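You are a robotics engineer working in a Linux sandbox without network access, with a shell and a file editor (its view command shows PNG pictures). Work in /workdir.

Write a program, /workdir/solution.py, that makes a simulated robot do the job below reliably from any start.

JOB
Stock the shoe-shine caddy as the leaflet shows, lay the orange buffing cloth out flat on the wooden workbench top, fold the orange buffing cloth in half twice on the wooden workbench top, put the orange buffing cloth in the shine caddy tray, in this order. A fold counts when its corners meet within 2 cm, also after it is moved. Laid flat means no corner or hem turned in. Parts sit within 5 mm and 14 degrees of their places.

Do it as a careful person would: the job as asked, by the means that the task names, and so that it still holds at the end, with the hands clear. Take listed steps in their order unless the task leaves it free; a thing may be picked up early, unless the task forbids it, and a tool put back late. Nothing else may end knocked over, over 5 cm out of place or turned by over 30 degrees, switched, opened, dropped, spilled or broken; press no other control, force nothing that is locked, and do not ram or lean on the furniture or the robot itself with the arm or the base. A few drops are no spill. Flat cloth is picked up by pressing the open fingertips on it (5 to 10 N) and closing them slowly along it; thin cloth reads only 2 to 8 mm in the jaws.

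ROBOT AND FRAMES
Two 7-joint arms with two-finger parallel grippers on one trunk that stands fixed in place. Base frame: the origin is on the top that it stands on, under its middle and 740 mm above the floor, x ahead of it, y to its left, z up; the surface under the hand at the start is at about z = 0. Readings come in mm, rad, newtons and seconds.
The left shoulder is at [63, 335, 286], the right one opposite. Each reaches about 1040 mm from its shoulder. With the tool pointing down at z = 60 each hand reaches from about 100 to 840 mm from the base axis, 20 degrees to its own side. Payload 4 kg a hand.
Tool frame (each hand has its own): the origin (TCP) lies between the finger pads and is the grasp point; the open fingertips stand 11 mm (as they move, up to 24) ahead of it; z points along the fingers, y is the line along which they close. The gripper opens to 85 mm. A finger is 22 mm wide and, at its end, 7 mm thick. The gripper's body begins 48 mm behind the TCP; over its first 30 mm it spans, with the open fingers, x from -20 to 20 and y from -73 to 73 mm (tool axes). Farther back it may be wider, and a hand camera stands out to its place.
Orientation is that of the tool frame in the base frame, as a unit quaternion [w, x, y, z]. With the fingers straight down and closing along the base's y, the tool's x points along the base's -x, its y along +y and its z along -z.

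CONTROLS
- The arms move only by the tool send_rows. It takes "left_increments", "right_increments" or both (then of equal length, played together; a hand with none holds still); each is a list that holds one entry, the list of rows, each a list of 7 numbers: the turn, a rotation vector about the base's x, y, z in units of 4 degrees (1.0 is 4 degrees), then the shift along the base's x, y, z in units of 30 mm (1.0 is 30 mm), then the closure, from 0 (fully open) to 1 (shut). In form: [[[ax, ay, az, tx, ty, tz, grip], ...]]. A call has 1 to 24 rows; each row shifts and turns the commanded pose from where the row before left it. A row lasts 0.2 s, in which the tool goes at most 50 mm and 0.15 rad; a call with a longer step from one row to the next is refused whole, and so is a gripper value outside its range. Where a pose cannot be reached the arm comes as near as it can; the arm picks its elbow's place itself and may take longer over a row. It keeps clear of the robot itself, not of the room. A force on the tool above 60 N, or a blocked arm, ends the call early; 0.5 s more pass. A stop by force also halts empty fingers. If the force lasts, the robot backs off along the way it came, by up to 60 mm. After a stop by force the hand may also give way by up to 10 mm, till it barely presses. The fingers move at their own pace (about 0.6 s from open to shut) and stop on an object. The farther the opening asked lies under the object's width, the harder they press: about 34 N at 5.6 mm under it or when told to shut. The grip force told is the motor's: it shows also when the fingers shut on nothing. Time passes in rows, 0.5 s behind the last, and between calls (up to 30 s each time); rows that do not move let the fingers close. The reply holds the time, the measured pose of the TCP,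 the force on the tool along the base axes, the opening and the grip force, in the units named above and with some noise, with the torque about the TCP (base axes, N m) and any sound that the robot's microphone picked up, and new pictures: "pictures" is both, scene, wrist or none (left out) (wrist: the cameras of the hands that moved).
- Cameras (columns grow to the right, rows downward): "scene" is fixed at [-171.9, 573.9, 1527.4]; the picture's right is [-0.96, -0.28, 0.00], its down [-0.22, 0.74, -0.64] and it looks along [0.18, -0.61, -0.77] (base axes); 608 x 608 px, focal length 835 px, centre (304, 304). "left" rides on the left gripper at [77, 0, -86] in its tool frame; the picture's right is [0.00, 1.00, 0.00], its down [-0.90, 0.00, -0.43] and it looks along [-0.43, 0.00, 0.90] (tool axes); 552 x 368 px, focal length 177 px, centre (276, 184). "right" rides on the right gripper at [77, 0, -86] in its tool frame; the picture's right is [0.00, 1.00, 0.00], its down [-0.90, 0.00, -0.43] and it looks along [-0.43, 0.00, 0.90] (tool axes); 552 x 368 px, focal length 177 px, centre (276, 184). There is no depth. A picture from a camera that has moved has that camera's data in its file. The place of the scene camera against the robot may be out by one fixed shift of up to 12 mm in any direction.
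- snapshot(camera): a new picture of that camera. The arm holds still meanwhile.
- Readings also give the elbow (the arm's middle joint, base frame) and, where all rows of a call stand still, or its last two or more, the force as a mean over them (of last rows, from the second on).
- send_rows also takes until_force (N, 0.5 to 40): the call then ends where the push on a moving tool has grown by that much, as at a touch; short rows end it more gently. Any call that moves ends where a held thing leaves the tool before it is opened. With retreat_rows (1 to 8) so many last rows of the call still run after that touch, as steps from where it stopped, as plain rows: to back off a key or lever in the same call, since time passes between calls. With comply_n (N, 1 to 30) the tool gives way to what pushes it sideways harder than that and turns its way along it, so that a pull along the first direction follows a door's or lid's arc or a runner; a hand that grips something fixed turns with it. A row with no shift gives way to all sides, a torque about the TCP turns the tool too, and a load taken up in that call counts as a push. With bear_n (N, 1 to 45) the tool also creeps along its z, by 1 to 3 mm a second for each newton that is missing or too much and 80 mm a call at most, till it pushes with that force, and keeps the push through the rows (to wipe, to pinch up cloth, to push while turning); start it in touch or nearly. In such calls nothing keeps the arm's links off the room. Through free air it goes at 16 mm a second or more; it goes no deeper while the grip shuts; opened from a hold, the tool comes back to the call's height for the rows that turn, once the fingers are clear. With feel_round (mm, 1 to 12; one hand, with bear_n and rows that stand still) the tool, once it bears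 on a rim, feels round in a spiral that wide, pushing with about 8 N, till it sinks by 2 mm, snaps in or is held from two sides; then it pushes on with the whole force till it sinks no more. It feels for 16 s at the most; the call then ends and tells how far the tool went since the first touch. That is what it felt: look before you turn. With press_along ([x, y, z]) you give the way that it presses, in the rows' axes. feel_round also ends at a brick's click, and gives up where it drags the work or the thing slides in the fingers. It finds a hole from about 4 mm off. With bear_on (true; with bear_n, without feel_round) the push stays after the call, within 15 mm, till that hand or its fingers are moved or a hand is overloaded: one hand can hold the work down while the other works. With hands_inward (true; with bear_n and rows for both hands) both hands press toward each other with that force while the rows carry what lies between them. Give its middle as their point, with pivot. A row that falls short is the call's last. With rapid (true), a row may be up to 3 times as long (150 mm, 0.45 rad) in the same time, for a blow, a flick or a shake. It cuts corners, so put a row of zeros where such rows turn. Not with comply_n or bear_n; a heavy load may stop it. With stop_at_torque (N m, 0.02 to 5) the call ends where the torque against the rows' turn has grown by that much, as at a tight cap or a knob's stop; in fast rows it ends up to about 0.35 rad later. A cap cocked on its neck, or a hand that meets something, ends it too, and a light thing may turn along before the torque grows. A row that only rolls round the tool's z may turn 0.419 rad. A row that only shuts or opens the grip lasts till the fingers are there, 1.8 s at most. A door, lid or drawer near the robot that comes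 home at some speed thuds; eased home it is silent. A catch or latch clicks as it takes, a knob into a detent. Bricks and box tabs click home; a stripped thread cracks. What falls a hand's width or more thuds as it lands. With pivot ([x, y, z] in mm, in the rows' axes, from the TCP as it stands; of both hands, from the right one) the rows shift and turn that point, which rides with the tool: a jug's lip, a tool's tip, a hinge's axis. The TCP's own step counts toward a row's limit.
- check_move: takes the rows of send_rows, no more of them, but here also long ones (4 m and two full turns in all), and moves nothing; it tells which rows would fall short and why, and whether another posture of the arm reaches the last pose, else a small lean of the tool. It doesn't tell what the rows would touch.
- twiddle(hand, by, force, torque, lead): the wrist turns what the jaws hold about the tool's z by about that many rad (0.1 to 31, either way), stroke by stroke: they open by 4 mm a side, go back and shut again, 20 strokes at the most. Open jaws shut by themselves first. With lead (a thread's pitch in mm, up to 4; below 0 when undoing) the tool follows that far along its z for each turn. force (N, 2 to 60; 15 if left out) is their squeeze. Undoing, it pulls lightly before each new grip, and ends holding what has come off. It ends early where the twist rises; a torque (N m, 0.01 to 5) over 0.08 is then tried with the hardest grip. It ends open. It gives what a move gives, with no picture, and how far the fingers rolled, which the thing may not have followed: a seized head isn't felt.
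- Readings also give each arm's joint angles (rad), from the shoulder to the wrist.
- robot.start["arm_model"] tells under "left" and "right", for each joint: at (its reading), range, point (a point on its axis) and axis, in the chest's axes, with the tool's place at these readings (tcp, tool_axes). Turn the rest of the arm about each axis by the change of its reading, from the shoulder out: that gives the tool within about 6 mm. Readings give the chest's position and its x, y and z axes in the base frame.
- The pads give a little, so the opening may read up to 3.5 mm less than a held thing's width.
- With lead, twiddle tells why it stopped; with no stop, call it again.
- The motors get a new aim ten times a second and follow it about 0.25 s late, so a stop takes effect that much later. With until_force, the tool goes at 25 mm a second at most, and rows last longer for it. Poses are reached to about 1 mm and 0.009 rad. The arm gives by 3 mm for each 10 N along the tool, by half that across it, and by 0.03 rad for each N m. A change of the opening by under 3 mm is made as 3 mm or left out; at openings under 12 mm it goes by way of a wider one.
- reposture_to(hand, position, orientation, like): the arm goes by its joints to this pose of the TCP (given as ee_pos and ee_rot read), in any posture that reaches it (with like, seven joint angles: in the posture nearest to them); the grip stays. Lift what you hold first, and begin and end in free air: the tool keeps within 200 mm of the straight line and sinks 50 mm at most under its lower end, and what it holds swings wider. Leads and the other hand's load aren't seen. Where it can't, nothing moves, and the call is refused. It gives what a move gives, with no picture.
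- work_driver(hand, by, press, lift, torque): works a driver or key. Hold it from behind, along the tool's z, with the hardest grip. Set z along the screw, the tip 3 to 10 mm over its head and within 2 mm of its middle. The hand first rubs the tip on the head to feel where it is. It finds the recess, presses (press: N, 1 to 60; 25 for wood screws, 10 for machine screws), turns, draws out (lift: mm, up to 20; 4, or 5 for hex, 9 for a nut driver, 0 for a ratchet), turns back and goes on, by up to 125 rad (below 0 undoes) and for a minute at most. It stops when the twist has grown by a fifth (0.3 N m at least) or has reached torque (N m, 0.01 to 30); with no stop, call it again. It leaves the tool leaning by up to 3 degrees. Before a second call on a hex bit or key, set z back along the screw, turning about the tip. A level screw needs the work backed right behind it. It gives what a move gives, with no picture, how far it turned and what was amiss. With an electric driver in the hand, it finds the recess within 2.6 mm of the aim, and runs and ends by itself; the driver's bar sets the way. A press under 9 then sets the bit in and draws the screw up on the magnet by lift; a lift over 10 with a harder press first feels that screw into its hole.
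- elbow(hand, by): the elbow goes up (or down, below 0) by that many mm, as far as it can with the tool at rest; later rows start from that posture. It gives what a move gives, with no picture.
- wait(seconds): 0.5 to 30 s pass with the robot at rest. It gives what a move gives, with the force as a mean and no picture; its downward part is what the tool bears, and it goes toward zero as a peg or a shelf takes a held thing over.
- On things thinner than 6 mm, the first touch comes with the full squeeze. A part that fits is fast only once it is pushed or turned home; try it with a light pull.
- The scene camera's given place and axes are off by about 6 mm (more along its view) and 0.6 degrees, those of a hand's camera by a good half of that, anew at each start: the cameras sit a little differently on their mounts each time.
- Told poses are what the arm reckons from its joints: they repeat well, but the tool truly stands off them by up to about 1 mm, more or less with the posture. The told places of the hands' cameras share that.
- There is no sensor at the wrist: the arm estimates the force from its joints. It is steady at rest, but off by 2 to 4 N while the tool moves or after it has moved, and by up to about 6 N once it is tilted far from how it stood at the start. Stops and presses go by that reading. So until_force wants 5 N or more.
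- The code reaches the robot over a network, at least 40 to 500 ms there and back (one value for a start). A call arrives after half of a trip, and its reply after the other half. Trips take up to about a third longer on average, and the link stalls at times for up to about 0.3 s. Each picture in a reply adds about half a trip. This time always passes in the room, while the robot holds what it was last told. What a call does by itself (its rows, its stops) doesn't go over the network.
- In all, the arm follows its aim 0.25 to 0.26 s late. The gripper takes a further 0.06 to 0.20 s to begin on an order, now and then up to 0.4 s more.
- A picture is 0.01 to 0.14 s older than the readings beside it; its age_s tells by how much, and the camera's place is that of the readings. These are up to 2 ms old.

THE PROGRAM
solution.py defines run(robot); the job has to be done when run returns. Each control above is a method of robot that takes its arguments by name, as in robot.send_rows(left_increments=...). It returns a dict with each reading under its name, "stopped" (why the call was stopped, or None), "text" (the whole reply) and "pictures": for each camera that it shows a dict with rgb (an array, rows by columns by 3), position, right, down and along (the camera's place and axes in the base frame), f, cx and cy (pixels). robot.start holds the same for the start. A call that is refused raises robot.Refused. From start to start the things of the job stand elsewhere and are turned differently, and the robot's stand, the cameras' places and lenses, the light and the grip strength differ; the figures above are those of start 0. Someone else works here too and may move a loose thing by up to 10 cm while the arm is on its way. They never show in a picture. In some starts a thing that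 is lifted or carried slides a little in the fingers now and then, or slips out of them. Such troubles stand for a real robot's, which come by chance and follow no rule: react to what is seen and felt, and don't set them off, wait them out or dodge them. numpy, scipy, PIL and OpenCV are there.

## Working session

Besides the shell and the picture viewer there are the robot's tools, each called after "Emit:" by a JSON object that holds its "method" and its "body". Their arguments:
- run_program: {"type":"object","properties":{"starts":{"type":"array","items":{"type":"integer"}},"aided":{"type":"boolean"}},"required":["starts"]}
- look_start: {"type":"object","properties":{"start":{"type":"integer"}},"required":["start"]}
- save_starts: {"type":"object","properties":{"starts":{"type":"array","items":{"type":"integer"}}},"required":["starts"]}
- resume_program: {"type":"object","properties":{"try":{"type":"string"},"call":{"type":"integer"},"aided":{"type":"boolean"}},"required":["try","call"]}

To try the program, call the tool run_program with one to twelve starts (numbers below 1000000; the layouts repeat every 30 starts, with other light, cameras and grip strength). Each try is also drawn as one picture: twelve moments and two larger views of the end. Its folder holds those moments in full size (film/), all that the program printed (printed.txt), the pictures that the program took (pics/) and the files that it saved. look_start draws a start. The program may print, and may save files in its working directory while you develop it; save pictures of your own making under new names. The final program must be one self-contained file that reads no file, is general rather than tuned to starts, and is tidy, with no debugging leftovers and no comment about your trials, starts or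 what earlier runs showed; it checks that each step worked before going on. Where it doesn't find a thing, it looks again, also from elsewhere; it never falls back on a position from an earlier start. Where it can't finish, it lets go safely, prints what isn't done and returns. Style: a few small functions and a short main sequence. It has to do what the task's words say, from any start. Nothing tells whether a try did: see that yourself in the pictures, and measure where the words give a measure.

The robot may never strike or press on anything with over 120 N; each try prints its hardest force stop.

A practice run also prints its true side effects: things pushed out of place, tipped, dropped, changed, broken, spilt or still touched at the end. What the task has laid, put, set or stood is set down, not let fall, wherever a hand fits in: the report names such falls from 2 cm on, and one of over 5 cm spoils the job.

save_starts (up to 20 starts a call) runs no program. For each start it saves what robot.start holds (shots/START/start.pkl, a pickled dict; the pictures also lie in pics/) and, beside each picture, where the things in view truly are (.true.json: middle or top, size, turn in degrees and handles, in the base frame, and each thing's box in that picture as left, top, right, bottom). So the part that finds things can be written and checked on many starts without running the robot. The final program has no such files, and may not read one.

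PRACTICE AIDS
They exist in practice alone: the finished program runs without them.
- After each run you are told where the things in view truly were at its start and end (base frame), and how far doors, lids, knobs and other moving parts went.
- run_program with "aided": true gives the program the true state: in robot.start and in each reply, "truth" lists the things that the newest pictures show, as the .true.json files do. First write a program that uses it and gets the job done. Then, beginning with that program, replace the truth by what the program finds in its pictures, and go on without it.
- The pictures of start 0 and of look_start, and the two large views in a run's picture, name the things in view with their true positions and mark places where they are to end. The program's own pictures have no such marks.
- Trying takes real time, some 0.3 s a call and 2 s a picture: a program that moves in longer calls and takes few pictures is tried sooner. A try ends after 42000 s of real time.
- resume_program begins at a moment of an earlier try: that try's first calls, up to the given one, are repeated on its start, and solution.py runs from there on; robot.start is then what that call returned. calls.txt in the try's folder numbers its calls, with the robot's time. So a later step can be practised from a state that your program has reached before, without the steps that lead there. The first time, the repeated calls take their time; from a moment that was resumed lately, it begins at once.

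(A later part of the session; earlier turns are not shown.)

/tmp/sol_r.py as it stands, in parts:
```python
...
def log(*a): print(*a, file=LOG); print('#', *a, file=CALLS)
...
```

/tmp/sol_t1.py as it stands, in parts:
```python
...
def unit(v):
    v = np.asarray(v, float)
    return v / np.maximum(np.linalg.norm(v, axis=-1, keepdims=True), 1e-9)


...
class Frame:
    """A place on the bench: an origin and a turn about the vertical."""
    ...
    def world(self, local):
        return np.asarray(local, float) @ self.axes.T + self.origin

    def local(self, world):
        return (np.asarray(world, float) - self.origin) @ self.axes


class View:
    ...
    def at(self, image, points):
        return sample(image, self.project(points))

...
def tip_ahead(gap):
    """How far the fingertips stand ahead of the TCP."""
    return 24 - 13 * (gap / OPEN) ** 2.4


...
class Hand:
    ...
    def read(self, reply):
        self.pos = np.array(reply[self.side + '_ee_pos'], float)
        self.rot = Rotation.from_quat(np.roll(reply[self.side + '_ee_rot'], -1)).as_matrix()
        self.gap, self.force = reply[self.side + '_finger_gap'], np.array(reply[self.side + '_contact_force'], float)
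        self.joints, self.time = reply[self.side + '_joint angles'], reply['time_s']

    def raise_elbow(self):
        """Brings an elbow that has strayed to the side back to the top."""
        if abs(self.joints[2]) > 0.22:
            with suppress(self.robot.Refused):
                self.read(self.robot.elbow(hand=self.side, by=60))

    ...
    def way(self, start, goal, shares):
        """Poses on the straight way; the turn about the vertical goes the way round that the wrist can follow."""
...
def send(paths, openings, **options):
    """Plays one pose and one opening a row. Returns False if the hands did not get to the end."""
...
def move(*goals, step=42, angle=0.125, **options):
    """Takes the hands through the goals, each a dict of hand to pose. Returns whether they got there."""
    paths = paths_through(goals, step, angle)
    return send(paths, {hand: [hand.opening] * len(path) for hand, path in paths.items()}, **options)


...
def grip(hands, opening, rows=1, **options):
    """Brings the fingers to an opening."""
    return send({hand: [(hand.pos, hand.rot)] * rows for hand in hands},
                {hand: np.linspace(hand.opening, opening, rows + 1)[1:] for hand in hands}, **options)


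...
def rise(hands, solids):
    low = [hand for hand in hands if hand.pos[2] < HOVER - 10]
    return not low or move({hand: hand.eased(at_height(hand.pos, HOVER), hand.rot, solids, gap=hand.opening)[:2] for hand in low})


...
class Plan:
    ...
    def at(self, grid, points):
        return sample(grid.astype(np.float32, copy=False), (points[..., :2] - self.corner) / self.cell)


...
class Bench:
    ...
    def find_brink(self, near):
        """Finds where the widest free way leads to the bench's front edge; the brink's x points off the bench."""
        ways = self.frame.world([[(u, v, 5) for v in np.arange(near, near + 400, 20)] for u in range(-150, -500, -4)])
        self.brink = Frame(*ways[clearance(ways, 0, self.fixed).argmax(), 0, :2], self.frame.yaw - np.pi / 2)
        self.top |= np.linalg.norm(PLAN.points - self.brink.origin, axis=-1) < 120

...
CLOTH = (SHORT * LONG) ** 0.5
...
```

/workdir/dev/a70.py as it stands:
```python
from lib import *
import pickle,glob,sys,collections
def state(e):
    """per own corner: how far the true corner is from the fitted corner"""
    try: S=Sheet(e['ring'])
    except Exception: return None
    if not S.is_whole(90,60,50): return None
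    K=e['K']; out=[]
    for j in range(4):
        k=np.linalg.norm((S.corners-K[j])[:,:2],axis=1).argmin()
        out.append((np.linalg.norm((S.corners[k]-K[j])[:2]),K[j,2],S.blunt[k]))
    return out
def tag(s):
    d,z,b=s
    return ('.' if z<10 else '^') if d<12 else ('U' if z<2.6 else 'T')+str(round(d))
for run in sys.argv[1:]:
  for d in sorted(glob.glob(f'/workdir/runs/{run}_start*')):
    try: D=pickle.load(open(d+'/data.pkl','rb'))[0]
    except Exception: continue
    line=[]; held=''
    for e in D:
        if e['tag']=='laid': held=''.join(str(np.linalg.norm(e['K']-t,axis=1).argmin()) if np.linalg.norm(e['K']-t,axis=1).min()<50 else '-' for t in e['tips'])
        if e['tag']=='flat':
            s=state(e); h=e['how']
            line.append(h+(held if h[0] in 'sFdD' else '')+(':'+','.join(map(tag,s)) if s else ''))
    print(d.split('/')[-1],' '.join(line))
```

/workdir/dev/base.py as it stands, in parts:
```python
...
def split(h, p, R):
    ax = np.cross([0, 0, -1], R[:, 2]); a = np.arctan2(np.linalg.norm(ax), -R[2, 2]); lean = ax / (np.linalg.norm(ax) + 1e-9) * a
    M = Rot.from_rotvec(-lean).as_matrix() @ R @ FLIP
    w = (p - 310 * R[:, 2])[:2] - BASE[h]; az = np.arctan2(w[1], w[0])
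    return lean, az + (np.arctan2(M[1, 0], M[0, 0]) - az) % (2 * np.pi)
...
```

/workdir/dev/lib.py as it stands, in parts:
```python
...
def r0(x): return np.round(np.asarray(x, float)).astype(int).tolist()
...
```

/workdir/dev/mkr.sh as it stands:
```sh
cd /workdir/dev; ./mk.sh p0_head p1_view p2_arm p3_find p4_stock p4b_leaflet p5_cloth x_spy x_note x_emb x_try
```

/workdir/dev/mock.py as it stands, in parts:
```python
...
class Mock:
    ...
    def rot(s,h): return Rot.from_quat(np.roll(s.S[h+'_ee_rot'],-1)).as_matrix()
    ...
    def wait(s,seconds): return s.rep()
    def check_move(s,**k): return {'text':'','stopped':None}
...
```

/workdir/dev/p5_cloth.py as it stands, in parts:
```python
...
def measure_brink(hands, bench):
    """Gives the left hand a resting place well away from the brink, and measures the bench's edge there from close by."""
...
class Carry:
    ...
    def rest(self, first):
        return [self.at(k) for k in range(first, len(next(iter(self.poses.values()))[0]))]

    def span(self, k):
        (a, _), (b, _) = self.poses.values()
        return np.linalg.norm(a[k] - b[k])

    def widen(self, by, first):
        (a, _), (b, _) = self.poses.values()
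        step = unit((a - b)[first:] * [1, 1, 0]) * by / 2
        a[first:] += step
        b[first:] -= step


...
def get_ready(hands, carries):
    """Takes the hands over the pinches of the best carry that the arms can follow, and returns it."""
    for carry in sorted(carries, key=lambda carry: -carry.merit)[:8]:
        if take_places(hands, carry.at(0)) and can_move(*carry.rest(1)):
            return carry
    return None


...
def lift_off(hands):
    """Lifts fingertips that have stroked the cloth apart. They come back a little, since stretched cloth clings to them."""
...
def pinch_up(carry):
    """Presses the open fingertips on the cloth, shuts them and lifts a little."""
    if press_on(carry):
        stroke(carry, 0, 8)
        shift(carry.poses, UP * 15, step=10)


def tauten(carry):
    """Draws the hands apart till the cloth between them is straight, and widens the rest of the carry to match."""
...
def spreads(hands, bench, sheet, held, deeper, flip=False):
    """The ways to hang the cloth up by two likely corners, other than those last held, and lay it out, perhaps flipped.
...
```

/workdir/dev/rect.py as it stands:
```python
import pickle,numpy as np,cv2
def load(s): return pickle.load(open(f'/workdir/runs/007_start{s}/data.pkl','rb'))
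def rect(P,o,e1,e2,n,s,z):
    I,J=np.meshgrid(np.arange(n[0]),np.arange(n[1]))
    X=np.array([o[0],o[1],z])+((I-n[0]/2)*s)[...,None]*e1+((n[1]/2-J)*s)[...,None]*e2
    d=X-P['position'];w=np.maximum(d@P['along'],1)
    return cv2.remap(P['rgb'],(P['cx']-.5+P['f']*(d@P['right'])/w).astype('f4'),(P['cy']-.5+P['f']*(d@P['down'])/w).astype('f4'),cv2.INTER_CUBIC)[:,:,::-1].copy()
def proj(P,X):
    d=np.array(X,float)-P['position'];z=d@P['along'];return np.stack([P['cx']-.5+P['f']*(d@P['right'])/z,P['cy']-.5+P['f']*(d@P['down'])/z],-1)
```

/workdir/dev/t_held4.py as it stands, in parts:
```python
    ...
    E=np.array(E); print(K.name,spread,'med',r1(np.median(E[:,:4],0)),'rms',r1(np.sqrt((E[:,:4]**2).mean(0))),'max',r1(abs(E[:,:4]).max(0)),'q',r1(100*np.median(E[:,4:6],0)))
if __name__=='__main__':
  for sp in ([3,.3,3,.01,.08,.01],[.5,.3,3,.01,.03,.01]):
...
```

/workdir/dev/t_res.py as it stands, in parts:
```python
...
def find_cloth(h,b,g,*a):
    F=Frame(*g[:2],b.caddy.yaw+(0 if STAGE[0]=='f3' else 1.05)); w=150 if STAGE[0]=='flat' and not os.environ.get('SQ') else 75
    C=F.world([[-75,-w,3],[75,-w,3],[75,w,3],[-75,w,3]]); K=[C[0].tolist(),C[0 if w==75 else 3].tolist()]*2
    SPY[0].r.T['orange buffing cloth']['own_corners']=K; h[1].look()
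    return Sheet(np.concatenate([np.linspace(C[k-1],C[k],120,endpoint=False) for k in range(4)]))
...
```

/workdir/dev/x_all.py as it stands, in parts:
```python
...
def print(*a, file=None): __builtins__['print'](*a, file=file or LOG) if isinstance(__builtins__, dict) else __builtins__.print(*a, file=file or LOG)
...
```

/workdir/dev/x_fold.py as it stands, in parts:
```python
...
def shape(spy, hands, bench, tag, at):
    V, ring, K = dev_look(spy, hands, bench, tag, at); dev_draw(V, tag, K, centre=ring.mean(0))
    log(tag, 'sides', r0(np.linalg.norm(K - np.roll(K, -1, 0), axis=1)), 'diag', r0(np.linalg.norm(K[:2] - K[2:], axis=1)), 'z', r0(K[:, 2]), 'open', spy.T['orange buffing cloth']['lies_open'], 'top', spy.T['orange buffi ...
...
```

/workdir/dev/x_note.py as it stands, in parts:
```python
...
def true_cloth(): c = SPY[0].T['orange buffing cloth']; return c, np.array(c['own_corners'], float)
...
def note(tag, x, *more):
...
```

```bash
cd /workdir/dev; cat > m2d.py <<'E'
import numpy as np, itertools
n=19
def thomas(c,r):
    m=len(r); cp=np.zeros_like(r); dp=np.zeros_like(r); cp[0]=c[0]; dp[0]=r[0]
    for i in range(1,m):
        den=2-c[i-1]*cp[i-1]+1e-6
        if i<m-1: cp[i]=c[i]/den
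        dp[i]=(r[i]-c[i-1]*dp[i-1])/den
    for i in range(m-2,-1,-1): dp[i]-=cp[i]*dp[i+1]
    return dp
def sim(way,L,cells,theta,mu,tau,drag,c=18.,film=False):
    """way: (B,K) complex rows; nodes along axis 0"""
    B=len(way); l=L/n; dt=.003; rest=np.zeros((n-1,B)); b=np.arange(B)
    rest[n-1-cells,b]+=theta*.6; rest[n-2-cells,b]+=theta*.4
    ang=-np.pi/2+np.r_[np.zeros((1,B)),np.cumsum(rest*.6,0)]; P=way[:,0]+np.r_[np.zeros((1,B)),np.cumsum(l*np.exp(1j*ang),0)]; V=0*P
    a1=a2=way[:,0].copy(); K=way.shape[1]-1; k=9810*c**3/l**3; Y=np.radians(50); F=[]; back=np.zeros(B); fore=np.zeros(B)
    for i in range(-250,int((K*.2+.7)/dt)):
        s=np.clip(i*dt/.2,0,K-1e-6); j=int(s); aim=way[:,j]+(s-j)*(way[:,j+1]-way[:,j]); a1=a1+(aim-a1)*dt/tau; a2=a2+(a1-a2)*dt/tau
        d=np.diff(P,axis=0); u=d/abs(d); bend=np.angle(u[1:]/u[:-1]*np.exp(-1j*rest)); e=np.clip(bend,-Y,Y); rest+=bend-e
        w=(np.diff(V,axis=0)/u).imag/l; M=np.zeros((n+1,B)); M[1:-1]=k*(e+.004*np.diff(w,axis=0)); f=1j*u*np.diff(M,axis=0); A=np.zeros_like(P)-9810j; A[1:]+=f; A[:-1]-=f
        vn=(V[1:]/u).imag; A[1:]-=1j*u*vn*abs(vn)*drag
        V=(V+A*dt)*(1-(12 if i<0 else .4)*dt); Q=P+V*dt; Q[0]=a2; pen=np.zeros((n+1,B)); fr=np.zeros((n+1,B))
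        for _ in range(3):
            d=np.diff(Q,axis=0); ln=abs(d); u=d/ln; f=thomas(-(u[1:]/u[:-1]).real,ln-l)*u; Q[1:]-=f; Q[1:-1]+=f[1:]
            up=np.maximum(-Q.imag,0); pen+=up; new=np.clip(fr+(Q-P).real,-mu*pen,mu*pen); Q=Q+1j*up-(new-fr); fr=new
        V=(Q-P)/dt; P=Q; back=np.minimum(back,P.real.min(0)); fore=np.maximum(fore,P.real.max(0))
        if film and i>=0 and i%20==0: F.append(P.copy())
    return dict(tuck=P[-1].real-P.real.min(0)>3,slack=L-abs(P[0]-P[-1]),back=back,fore=fore,film=np.array(F))
def pad(ws):
    K=max(map(len,ws)); return np.array([np.r_[w,[w[-1]]*(K-len(w))] for w in ws])
def path(pts,step):
    out=[pts[0]]
    for p in pts[1:]: out+=list(np.linspace(out[-1],p,int(np.ceil(abs(p-out[-1])/step))+1)[1:])
    return np.array(out)
def test(ws,Ls=(265,290),cells=(1,2,3,4),ths=(30,50,70,90,120),mus=(.45,.8),dyn=((.06,0.),(.11,.003))):
    C=np.array([(L,c,np.radians(t),m,*d) for c in cells for t in ths for L in Ls for m in mus for d in dyn]); W=pad(ws); C2=np.tile(C,(len(W),1)).T
    r=sim(np.repeat(W,len(C),0),C2[0],C2[1].astype(int),*C2[2:]); return {k:v.reshape(len(W),len(cells),len(ths),-1) for k,v in r.items() if k!='film'}
if __name__=='__main__':
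    W={'now':path([-370+294j,-281+252j,-155+126j,-25+28j,14j],16),
       'flat':path([-370+300j,-170+240j,-90+180j,-25+40j,14j],16),
       'flatfast':path([-370+300j,-170+240j,-90+180j,-25+40j,14j],48),
       'fling41':np.array([-180,-235,-322,-220,-205,-164,-108,-59,-25,0])+1j*np.array([325,325,325,313,208,113,84,54,30,14])}
    r=test(list(W.values()))
    for i,k in enumerate(W): print(k,'tuck/8 by cells x theta',r['tuck'][i].sum(-1).tolist(),'slack',np.median(r['slack'][i][~r['tuck'][i]]).round(),r['back'][i].min().round())
E
time python3 m2d.py
```

```text
now tuck/8 by cells x theta [[4, 4, 4, 5, 8], [4, 4, 4, 4, 4], [0, 0, 0, 0, 2], [0, 0, 0, 0, 0]] slack 2.0 -383.0
flat tuck/8 by cells x theta [[0, 0, 0, 1, 4], [0, 0, 0, 0, 0], [0, 0, 0, 0, 0], [0, 0, 0, 0, 0]] slack 33.0 -375.0
flatfast tuck/8 by cells x theta [[0, 0, 2, 2, 6], [0, 1, 1, 2, 3], [0, 0, 0, 0, 0], [0, 0, 0, 0, 0]] slack 35.0 -375.0
fling41 tuck/8 by cells x theta [[0, 0, 0, 0, 1], [0, 0, 0, 0, 0], [0, 0, 0, 0, 0], [0, 0, 0, 0, 0]] slack 2.0 -416.0
real	0m10.606s
user	0m10.051s
sys	0m0.652s
```

```bash
cd /workdir/dev; cat > a72.py <<'E'
from lib import *
exec(open('a70.py').read().split('for run in')[0])
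rows=[]
for run in sys.argv[1:]:
  for d in sorted(glob.glob(f'/workdir/runs/{run}_start*')):
    try: D=pickle.load(open(d+'/data.pkl','rb'))[0]
    except Exception: continue
    H=None
    for e in D:
        if e['tag']=='hang': H=e
        if e['tag']=='laid': Ld=e
        if e['tag']=='flat' and e['how']=='s' and H is not None:
            s=state(e)
            if not s: continue
            F=Frame(*H['lane']); K=F.local(H['K']); t=F.local(H['tips']); dist=np.linalg.norm(K[:,None]-t,axis=-1).min(1); KL=F.local(Ld['K']); tl=F.local(Ld['tips'])
            for j in range(4):
                i=np.linalg.norm(K[j]-t,axis=1).argmin(); sg=np.array([1,np.sign(t[i,1]),1])
                rows.append((dist[j]>120,j%2,tag(s[j]),r0((K[j]-t[i])*sg),r0((KL[j]-tl[i])*sg)))
for tr in (True,False):
  print('trailing' if tr else 'held')
  for cls in '.^TU':
    for par in (0,1):
      R=[r for r in rows if r[0]==tr and r[2][0]==cls and r[1]==par]
      if not R: continue
      A=np.array([r[3]+r[4] for r in R]); print(' ',cls,par,len(R),*[r0(np.percentile(A[:,k],[10,50,90])) for k in range(6)])
E
python3 a72.py 045 057 058 066
```

```text
trailing
  . 0 93 [-35, -4, 20] [-24, 15, 39] [-284, -250, -216] [-275, -254, -220] [11, 38, 62] [-13, -12, -7]
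  . 1 47 [-37, -14, 9] [-3, 19, 40] [-263, -236, -209] [-276, -256, -232] [6, 20, 45] [-13, -12, -6]
  ^ 0 10 [-53, -24, 7] [-11, 16, 43] [-254, -238, -205] [-271, -254, -217] [-10, 41, 72] [-7, -4, 1]
  ^ 1 8 [-38, -20, 10] [8, 39, 51] [-253, -230, -218] [-273, -254, -234] [0, 20, 44] [-2, -2, 3]
  T 0 14 [-62, -10, 29] [-90, -6, 26] [-264, -231, -187] [-266, -220, -191] [-57, 6, 45] [-11, -7, 1]
  T 1 39 [-51, -28, 20] [-32, -5, 30] [-242, -225, -197] [-255, -233, -189] [-19, -3, 30] [-9, 2, 9]
  U 0 23 [-15, 17, 45] [-15, 17, 37] [-257, -230, -205] [-263, -211, -168] [4, 27, 59] [-14, -13, -13]
  U 1 46 [-29, -6, 12] [-30, -2, 18] [-247, -226, -196] [-250, -228, -190] [-38, -6, 12] [-14, -13, -12]
held
  . 0 66 [15, 23, 29] [11, 18, 22] [-13, 0, 17] [14, 22, 28] [10, 17, 24] [-6, 3, 20]
  . 1 57 [15, 21, 26] [6, 17, 25] [-20, 4, 14] [8, 20, 25] [6, 18, 26] [-13, 9, 18]
  ^ 0 16 [11, 20, 30] [6, 12, 20] [2, 12, 19] [8, 14, 30] [8, 14, 22] [10, 16, 22]
  ^ 1 9 [17, 26, 30] [1, 7, 16] [-3, 3, 14] [12, 24, 28] [2, 7, 16] [2, 9, 19]
  T 0 35 [7, 23, 32] [4, 14, 24] [-4, 9, 22] [1, 16, 29] [3, 15, 25] [-1, 14, 26]
  T 1 37 [-4, 9, 21] [-8, 9, 25] [-30, -2, 19] [-21, 9, 22] [-13, 10, 27] [-12, 2, 21]
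  U 0 23 [-2, 19, 31] [-2, 17, 26] [-37, -4, 5] [-1, 12, 27] [0, 18, 30] [-12, -2, 7]
  U 1 37 [-2, 15, 23] [-13, 7, 21] [-36, -18, 2] [-16, 13, 25] [-10, 9, 20] [-13, -12, 11]
```

```bash
cd /workdir/dev; cat x_spy.py; tail -c 900 x_emb.py; cat mk.sh ed.py; cat t_res.py; cat x_all.py; cat mka.sh
```

```text
# ---- dev only: truth bookkeeping, logging
import pickle, sys
LOG = open('log.txt', 'w', buffering=1); CALLS = open('moves.txt', 'w', buffering=1); SPY = []; DATA = []; LIMIT = [2800]
def log(*a): print(*a, file=LOG); print('#', *a, file=CALLS)
def r0(x): return np.round(np.asarray(x, float)).astype(int).tolist()
def r1(x): return np.round(np.asarray(x, float), 1).tolist()
class Spy:
    def __init__(s, robot):
        s.r = robot; s.start = robot.start; s.Refused = robot.Refused; s.T = {}; s.t = 0; s.n = 0; s.note(robot.start); SPY.append(s)
    def note(s, rep):
        for t in rep.get('truth') or []: s.T[t['name']] = t
        s.t = rep.get('time_s', s.t); s.last = rep
        for l in rep['text'].split('\n'):
            if l and not l.startswith(('time_s', 'left_', 'right_', 'chest', 'taken', 'left joints', 'right joints', 'stops so far', 'hardest press')) and 'changed by as much' not in l and 'every row' not in l:
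                log('  !', s.t, l.replace('out of reach, approached as far as the arm can', 'short')[:170])
        return rep
    def __getattr__(s, name):
        def call(**k):
            try: rep = s.note(getattr(s.r, name)(**k))
            except s.Refused as e: log('  ! refused', name, str(e)[:150]); raise
            if s.t > LIMIT[0]: raise RuntimeError('dev time limit')
            s.n += 1; f = sys._getframe(1); who = []
            while f and len(who) < 2:
                if f.f_code.co_name not in ('send', 'move', 'grip', 'shift', '<listcomp>', '<genexpr>'): who.append(f.f_code.co_name)
                f = f.f_back
            hs = [h for h in ('left', 'right') if (h + '_increments' in k or k.get('hand') == h) and h + '_ee_pos' in rep]
            print(s.n, s.t, '<'.join(who), name[:4], {a: b for a, b in k.items() if np.isscalar(b) and a != 'hand'} or '', 'STOP' if rep.get('stopped') else '',
                  *[f"{h[0]}{r1(rep[h + '_ee_pos'])} F{r0(rep[h + '_contact_force'])} g{rep[h + '_finger_gap']} q{r1(rep[h + '_joint angles'])}" for h in hs], file=CALLS)
            return rep
        return call
TRUE = dict(zip([k.name for k in KINDS], ('black polish tin', 'tan polish tin', 'leather cream bottle', 'polish dauber')))
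def part_error(p):
    if p is None: return None
    t = SPY[0].T.get(TRUE[p.kind.name]); c = p.at(p.kind.length / 2); tilt = round(float(np.degrees(arccos(p.axis[2]))))
    return (p.kind.name[:3], r1(c - t['centre']), tilt, t['tilt']) if t else (p.kind.name[:3], r0(c), tilt)
def note_stock(tag, *a):
    spy = SPY[0]
    if tag in ('parts', 'close', 'near', 'held'):
        log(tag, round(spy.t), *[part_error(p) for p in a[0]], r1(np.multiply(a[2:], 100)) or '')
        DATA.append(dict(tag=tag, t=spy.t, parts=[p and (p.kind.name, p.foot, p.axis) for p in a[0]], T=dict(spy.T), views=[(v.picture, v.pos, v.rot, v.gap) for v in a[1]]))
    elif tag == 'plan': log(' plan', round(spy.t), r0(np.degrees(a[0][:2])), a[0][2], 'take z', r1(a[1][1][:, 2]), 'give z', r1(a[2][1][:, 2]), 'y', r1(a[2][1][:, 1]), 'high', r0(a[3][0][0][2]))
    else: log(' ', tag, round(spy.t), r1(a[0]))
S5avea+1avf9As/ePJddPzRp++ijQuY3EWbl3XCXXTnnS///9c4kAA='))); spy = Spy(robot); spy.start = {'arm_model': d['model'], **spy.start}
    if 'left_ee_pos' not in spy.start: spy.start.update(spy.wait(seconds=0.5))
    hands = [Hand(spy, s) for s in ('left', 'right')]; hands[1].mount = d['mount']; b = Bench.__new__(Bench)
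    for h in hands: h.opening = h.gap if h.gap > 20 else 0
    b.wood, b.caddy, b.top, b.middle = d['wood'], Frame(*d['caddy']), d['top'], d['middle']; b.fixed = [Solid(*s) if isinstance(s, tuple) else Heap(s) for s in d['fixed']]
    b.furnish(Frame(*b.caddy.world([170, 345, 0])[:2], b.caddy.yaw), [Part(k, b.caddy.world(k.well), UP) for k in KINDS]); CTX.update(hands=hands, bench=b); LIMIT[0] = 1e9
    return spy, hands, b
def vary(): pass
def run(robot):
    import traceback
    try: trial(*resumed(robot))
    except Exception: log(traceback.format_exc()[-500:])
    dump()
#!/bin/bash
cd /workdir/dev; F=""; for f in "$@"; do F="$F $f.py"; done; cat $F > ../solution.py; python3 -m py_compile ../solution.py; date
import re
class F:
    def __init__(s,p): s.p='/workdir/dev/'+p+'.py';s.s=open(s.p).read()
    def sub(s,name,new,kind='def'):
        m=re.search(r'^%s %s[(:].*?(?=^\n\n|\Z)'%(kind,name),s.s,re.S|re.M);assert m,name
        s.s=s.s[:m.start()]+new.lstrip('\n')+s.s[m.end()+(0 if new else 2):]
    def rep(s,a,b,n=1):
        assert s.s.count(a)==n,(a,s.s.count(a));s.s=s.s.replace(a,b)
    def __enter__(s): return s
    def __exit__(s,t,*a):
        if t is None: open(s.p,'w').write(s.s)
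import sys
s=open('/workdir/solution.py').read()+'''
def find_cloth(h,b,g,*a):
    F=Frame(*g[:2],b.caddy.yaw+(0 if STAGE[0]=='f3' else 1.05)); w=150 if STAGE[0]=='flat' and not os.environ.get('SQ') else 75
    C=F.world([[-75,-w,3],[75,-w,3],[75,w,3],[-75,w,3]]); K=[C[0].tolist(),C[0 if w==75 else 3].tolist()]*2
    SPY[0].r.T['orange buffing cloth']['own_corners']=K; h[1].look()
    return Sheet(np.concatenate([np.linspace(C[k-1],C[k],120,endpoint=False) for k in range(4)]))
import os
'''
open('/tmp/sol_r.py','w').write(s); sys.argv=['',1]
exec(open('/workdir/dev/mock.py').read().replace('/workdir/solution.py','/tmp/sol_r.py'))
print('\n'.join(l[:90] for l in open('log.txt').read().split('\n')))

_run, _survey = run, survey
def survey(hands): b = _survey(hands); CTX.update(hands=hands, bench=b, rng=np.random.default_rng(abs(int(b.leaflet.origin @ [10, 70, 0])))); return b
def choose(*a): return a[CTX['rng'].integers(len(a))]
def vary(): pass
def print(*a, file=None): __builtins__['print'](*a, file=file or LOG) if isinstance(__builtins__, dict) else __builtins__.print(*a, file=file or LOG)
def run(robot):
    import traceback
    try: _run(Spy(robot))
    except Exception as e: log('TIME' if 'dev time' in str(e) else traceback.format_exc()[-700:])
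    log('end', SPY[0].t); dump()
_put = put_cloth_away
def put_cloth_away(hands, bench):
    _put(hands, bench); log('DONE', SPY[0].t)
    if SPY[0].t < 1900: _put(hands, bench); log('DONE again', SPY[0].t)
cd /workdir/dev; ./mk.sh p0_head p1_view p2_arm p3_find p4_stock p4b_leaflet p5_cloth p6_main x_spy x_note x_all
```

```bash
cd /workdir/dev; cp x_try.py x_try_whole.py; cat > x_try.py <<'E'
_trailing = trailing
def trailing(hang, drop, roll=0.0):
    return np.array([[-230, 335, 0], [-130, 130, 0], [-70, 50, 0], [-25, 28, 0], [0, drop, 0]]) if hang == 280 else _trailing(hang, drop, roll)
def stroke2(carry, opening, force, drift):
    paths, gaps = {}, {}
    for hand in carry.poses:
        gaps[hand] = np.linspace(hand.opening, opening, 12)[1:]
        paths[hand] = [(hand.pos + drift[hand] * g / opening + (tip_ahead(hand.opening) - tip_ahead(g)) * hand.rot[:, 2], hand.rot) for g in gaps[hand]]
    return send(paths, gaps, bear_n=force)
def series(spy, carry, tag):
    hs = list(carry.poses); out = []
    for i in range(9):
        K = carry.lane.local(true_cloth()[1]); tip = carry.lane.local(np.mean([h.pos + 24 * h.rot[:, 2] for h in hs], 0)); low = np.argsort(K[:, 2])[:2] if not i else low
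        out.append((spy.last.get('time_s'), *r0(K[low, 0] - tip[0])))
        if i < 7: spy.check_move(right_increments=[[[0, 0, 0, 0, 0, 0.01, 1]]])
        else: spy.wait(seconds=0.5)
    log(tag, out, r0(K[low, 2] - tip[2]))
def offsets(carry, rows, **k):
    hs = list(carry.poses); t = SPY[0].t
    ok = send({h: [(h.pos + carry.lane.axes @ [x, 0, z], h.rot) for x, z in rows] for h in hs}, {h: [0] * len(rows) for h in hs}, **k)
    log('rows', len(rows), ok, round(SPY[0].t - t, 2), [(h.gap, r0(h.force)) for h in hs])
def trial(spy, hands, bench):
    bench.frame = bench.caddy; bench.find_brink(-207); measure_brink(hands, bench); LIMIT[0] = spy.t + 400
    sheet = find_cloth(hands, bench, bench.middle); note('flat', sheet, 'F'); held = true_cloth()[1][[0, 3]]
    for n in range(3):
        carry = get_ready(hands, spreads(hands, bench, sheet, held, 0)); hs = list(carry.poses); t = spy.t
        pinch_up(carry); note('carry', carry); carry.widen(min(230 - carry.span(5), 0), 3)
        move(*carry.rest(2)[:4], step=28); [h.raise_elbow() for h in hs]; tauten(carry); move(*[carry.at(5)] * 6); note('hang', carry)
        if n == 0:
            series(spy, carry, 'rest')
            offsets(carry, [(49, 0), (98, 0), (49, 0), (0, 0)]); series(spy, carry, 'pump49')
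            offsets(carry, [(49, 0)]); series(spy, carry, 'step49'); move(*[carry.at(5)] * 12, step=10)
        offsets(carry, [(70, 0), (120, 0), (60, 0), (0, -10), (40, -100), (80, -185), (110, -240), (150, -280)], rapid=True)
        log('after', r0(carry.lane.local(true_cloth()[1])))
        move(*carry.rest(8), step=16); note('laid', carry); log('laid', r0(carry.lane.local(true_cloth()[1])))
        move(carry.at(-1, up=-6)); grip(hs, 0, rows=4, bear_n=6); mid = np.mean([h.pos for h in hs], 0)
        stroke2(carry, carry.gap + 8, 6, {h: 20 * carry.lane.axes[:, 0] + 18 * unit((h.pos - mid) * [1, 1, 0]) for h in hs}); log([r0(carry.lane.axes.T @ h.force) for h in hs]); lift_off(hs)
        held = [h.pos for h in hs]; rise(hands, bench.solids)
        sheet = find_cloth(hands, bench, carry.lane.world([-CLOTH / 2, 0, 0])); note('flat', sheet, 's')
E
bash mkr.sh; cd /workdir; python3 dev/t_res.py 2>&1 | tail -12
```

```text
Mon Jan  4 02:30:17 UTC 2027
rows 8 True 1 [(4.0, [0, 0, 0]), (4.0, [0, 0, 0])]
after [[-292, -93, 3], [-143, 167, 3], [-292, -93, 3], [-143, 167, 3]]
laid [[-292, -93, 3], [-143, 167, 3], [-292, -93, 3], [-143, 167, 3]]
[[0, 0, 0], [0, 0, 0]]
3 s t47 share 0.49 | open 0.23 top 70 [300, 300, 300, 300] 
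  carry t53 lr lane [-327, 429] 90 m 448 gaps [4.0, 4.0]
rows 8 True 1 [(4.0, [0, 0, 0]), (4.0, [0, 0, 0])]
after [[-292, -93, 3], [-143, 167, 3], [-292, -93, 3], [-143, 167, 3]]
laid [[-292, -93, 3], [-143, 167, 3], [-292, -93, 3], [-143, 167, 3]]
[[0, 0, 0], [0, 0, 0]]
4 s t65 share 0.49 | open 0.23 top 70 [300, 300, 300, 300] 
```

Emit:
{"method": "resume_program", "body": {"try": "060_start63", "call": 919, "aided": true}}

```text
start 63: the program ran to its end; ended at 2381 s after 105 calls; force stops 0; side effects: none; picture: runs/067_start63/film.png
truly, at the start (base frame, mm): black polish tin middle [13.0, -775.0, 21.0], turned -149.0 degrees; tan polish tin middle [138.0, -784.0, 19.0], turned -27.0 degrees; leather cream bottle middle [117.0, -712.0, 48.0], turned -90.0 degrees; polish dauber middle [232.0, -752.0, 55.0], turned 76.0 degrees; orange buffing cloth middle [254.0, -198.0, 18.0], its own corners [[209.0, -168.0, 1.0], [153.0, -216.0, 11.0], [315.0, -169.0, 1.0], [297.0, -103.0, 2.0]], 22% lying open; wooden workbench top top [340.0, -340.0, 0.0], turned -90.0 degrees; shine caddy tray top [181.0, -535.0, 18.0], turned -90.0 degrees; caddy leaflet middle [442.0, -398.0, 133.0], turned -90.0 degrees; wooden shine caddy middle [145.0, -535.0, 28.0], turned -90.0 degrees; blue work t-shirt middle [482.0, 143.0, 44.0], its own corners (two of the hem, then the upper outer ends) [[388.0, 135.0, 4.0], [492.0, 162.0, 2.0], [401.0, 14.0, 12.0], [413.0, 202.0, 1.0]], the middle of its top edge [592.0, 111.0, 4.0], 12% lying open; shining board middle [145.0, -590.0, 6.0], turned -90.0 degrees
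truly, at the end (base frame, mm): black polish tin middle [34.0, -460.0, 30.0], turned -37.0 degrees; tan polish tin middle [35.0, -526.0, 30.0], turned 25.0 degrees; leather cream bottle middle [34.0, -579.0, 54.0], turned -90.0 degrees; polish dauber middle [36.0, -622.0, 61.0], turned 35.0 degrees; orange buffing cloth middle [483.0, -184.0, 4.0], its own corners [[621.0, -349.0, 1.0], [364.0, -312.0, 12.0], [368.0, -104.0, 5.0], [594.0, -65.0, 25.0]], 84% lying open; wooden workbench top top [340.0, -340.0, 0.0], turned -90.0 degrees; shine caddy tray top [181.0, -535.0, 18.0], turned -90.0 degrees; blue work t-shirt middle [482.0, 143.0, 44.0], its own corners (two of the hem, then the upper outer ends) [[388.0, 135.0, 4.0], [492.0, 162.0, 2.0], [401.0, 14.0, 12.0], [413.0, 202.0, 1.0]], the middle of its top edge [592.0, 111.0, 4.0], 12% lying open
```

```bash
cd /workdir; cat runs/067*/log.txt | cut -c1-330; cat > dev/tt.py <<'E'
import sys,glob,cv2,numpy as np
fs=sorted(glob.glob(f'/workdir/runs/{sys.argv[1]}*/top_*.png')); c=int(sys.argv[2]); I=[cv2.imread(f) for f in fs]; I+=[0*I[0]]*(-len(I)%c)
im=np.vstack([np.hstack(I[k:k+c]) for k in range(0,len(I),c)]); s=float(sys.argv[3]) if sys.argv[3:] else 1
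cv2.imwrite('/workdir/view/tt.png',cv2.resize(im,None,fx=s,fy=s,interpolation=cv2.INTER_AREA if s<1 else cv2.INTER_CUBIC))
E
python3 dev/tt.py 067 4 1.2
```

```text
brink [-370.0, -204.3, 0.0] [1.0]
1 F t2202 share 0.80 | open 0.8 top 29 [158, 266, 215, 293] 
  carry t2225 rl lane [-327, 169] -90 m 121 gaps [2.0, 2.8]
rest [(2233.6, -39, 7), (None, -37, 8), (None, -34, 9), (None, -32, 10), (None, -30, 10), (None, -30, 11), (None, -30, 11), (None, -31, 10), (2235.2, -33, 8)] [-276, -203]
rows 4 True 1.5 [(2.0, [0, 2, 1]), (2.8, [-1, -4, 0])]
pump49 [(2237.8, -118, -92), (None, -110, -85), (None, -77, -53), (None, -39, -14), (None, -5, 28), (None, 21, 59), (None, 32, 73), (None, 24, 70), (2239.4, -39, 8)] [-277, -210]
rows 1 True 0.9 [(2.0, [-1, 4, 2]), (2.8, [-2, -3, 0])]
step49 [(2241.3, -16, 26), (None, -9, 32), (None, -5, 31), (None, -12, 23), (None, -24, 11), (None, -34, -2), (None, -41, -12), (None, -45, -17), (2242.8, -41, -1)] [-275, -207]
rows 8 True 2.9 [(2.0, [-1, 2, 1]), (2.8, [-1, -3, -1])]
after [[-235, 104, 2], [-87, 112, 69], [-59, -143, 49], [-118, -160, 27]]
laid [[-236, 103, 1], [-6, 114, 26], [23, -143, 11], [-104, -165, 10]]
[[0, -2, 4], [0, 2, 6]]
2 s t2276 share 0.73 | open 0.74 top 51 [241, 274, 153, 300] 
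  carry t2296 lr lane [-327, 429] 90 m 164 gaps [2.5, 3.1]
  ! 2302.6 left hand short: row 1
rows 8 True 2.4 [(2.5, [-2, -3, 0]), (3.1, [-2, 2, 1])]
after [[-53, -146, 53], [-224, -67, 21], [-138, 118, 1], [-53, 124, 65]]
laid [[28, -146, 14], [-210, -77, 21], [-134, 116, 1], [29, 125, 23]]
[[-3, -1, 5], [-3, 3, 5]]
3 s t2329 share 0.81 sides [295, 291, 249, 277] blunt [34, 5, 10, 36] rag 26 | open 0.82 top 30 [264, 216, 175, 307] [1, 21, 1, 17]
  carry t2349 lr lane [-327, 429] 90 m 125 gaps [3.6, 3.1]
rows 8 True 2.4 [(3.6, [-1, -3, -1]), (3.1, [-2, 2, 3])]
after [[-53, -145, 57], [-255, -100, 1], [-208, 81, 3], [-76, 133, 78]]
laid [[27, -144, 16], [-218, -105, 3], [-209, 96, 7], [5, 135, 36]]
[[-2, -2, 5], [-3, 1, 6]]
4 s t2381 share 0.83 sides [286, 307, 273, 267] blunt [32, 2, 16, 16] rag 25 | open 0.84 top 28 [260, 208, 230, 286] [1, 12, 5, 25]
```

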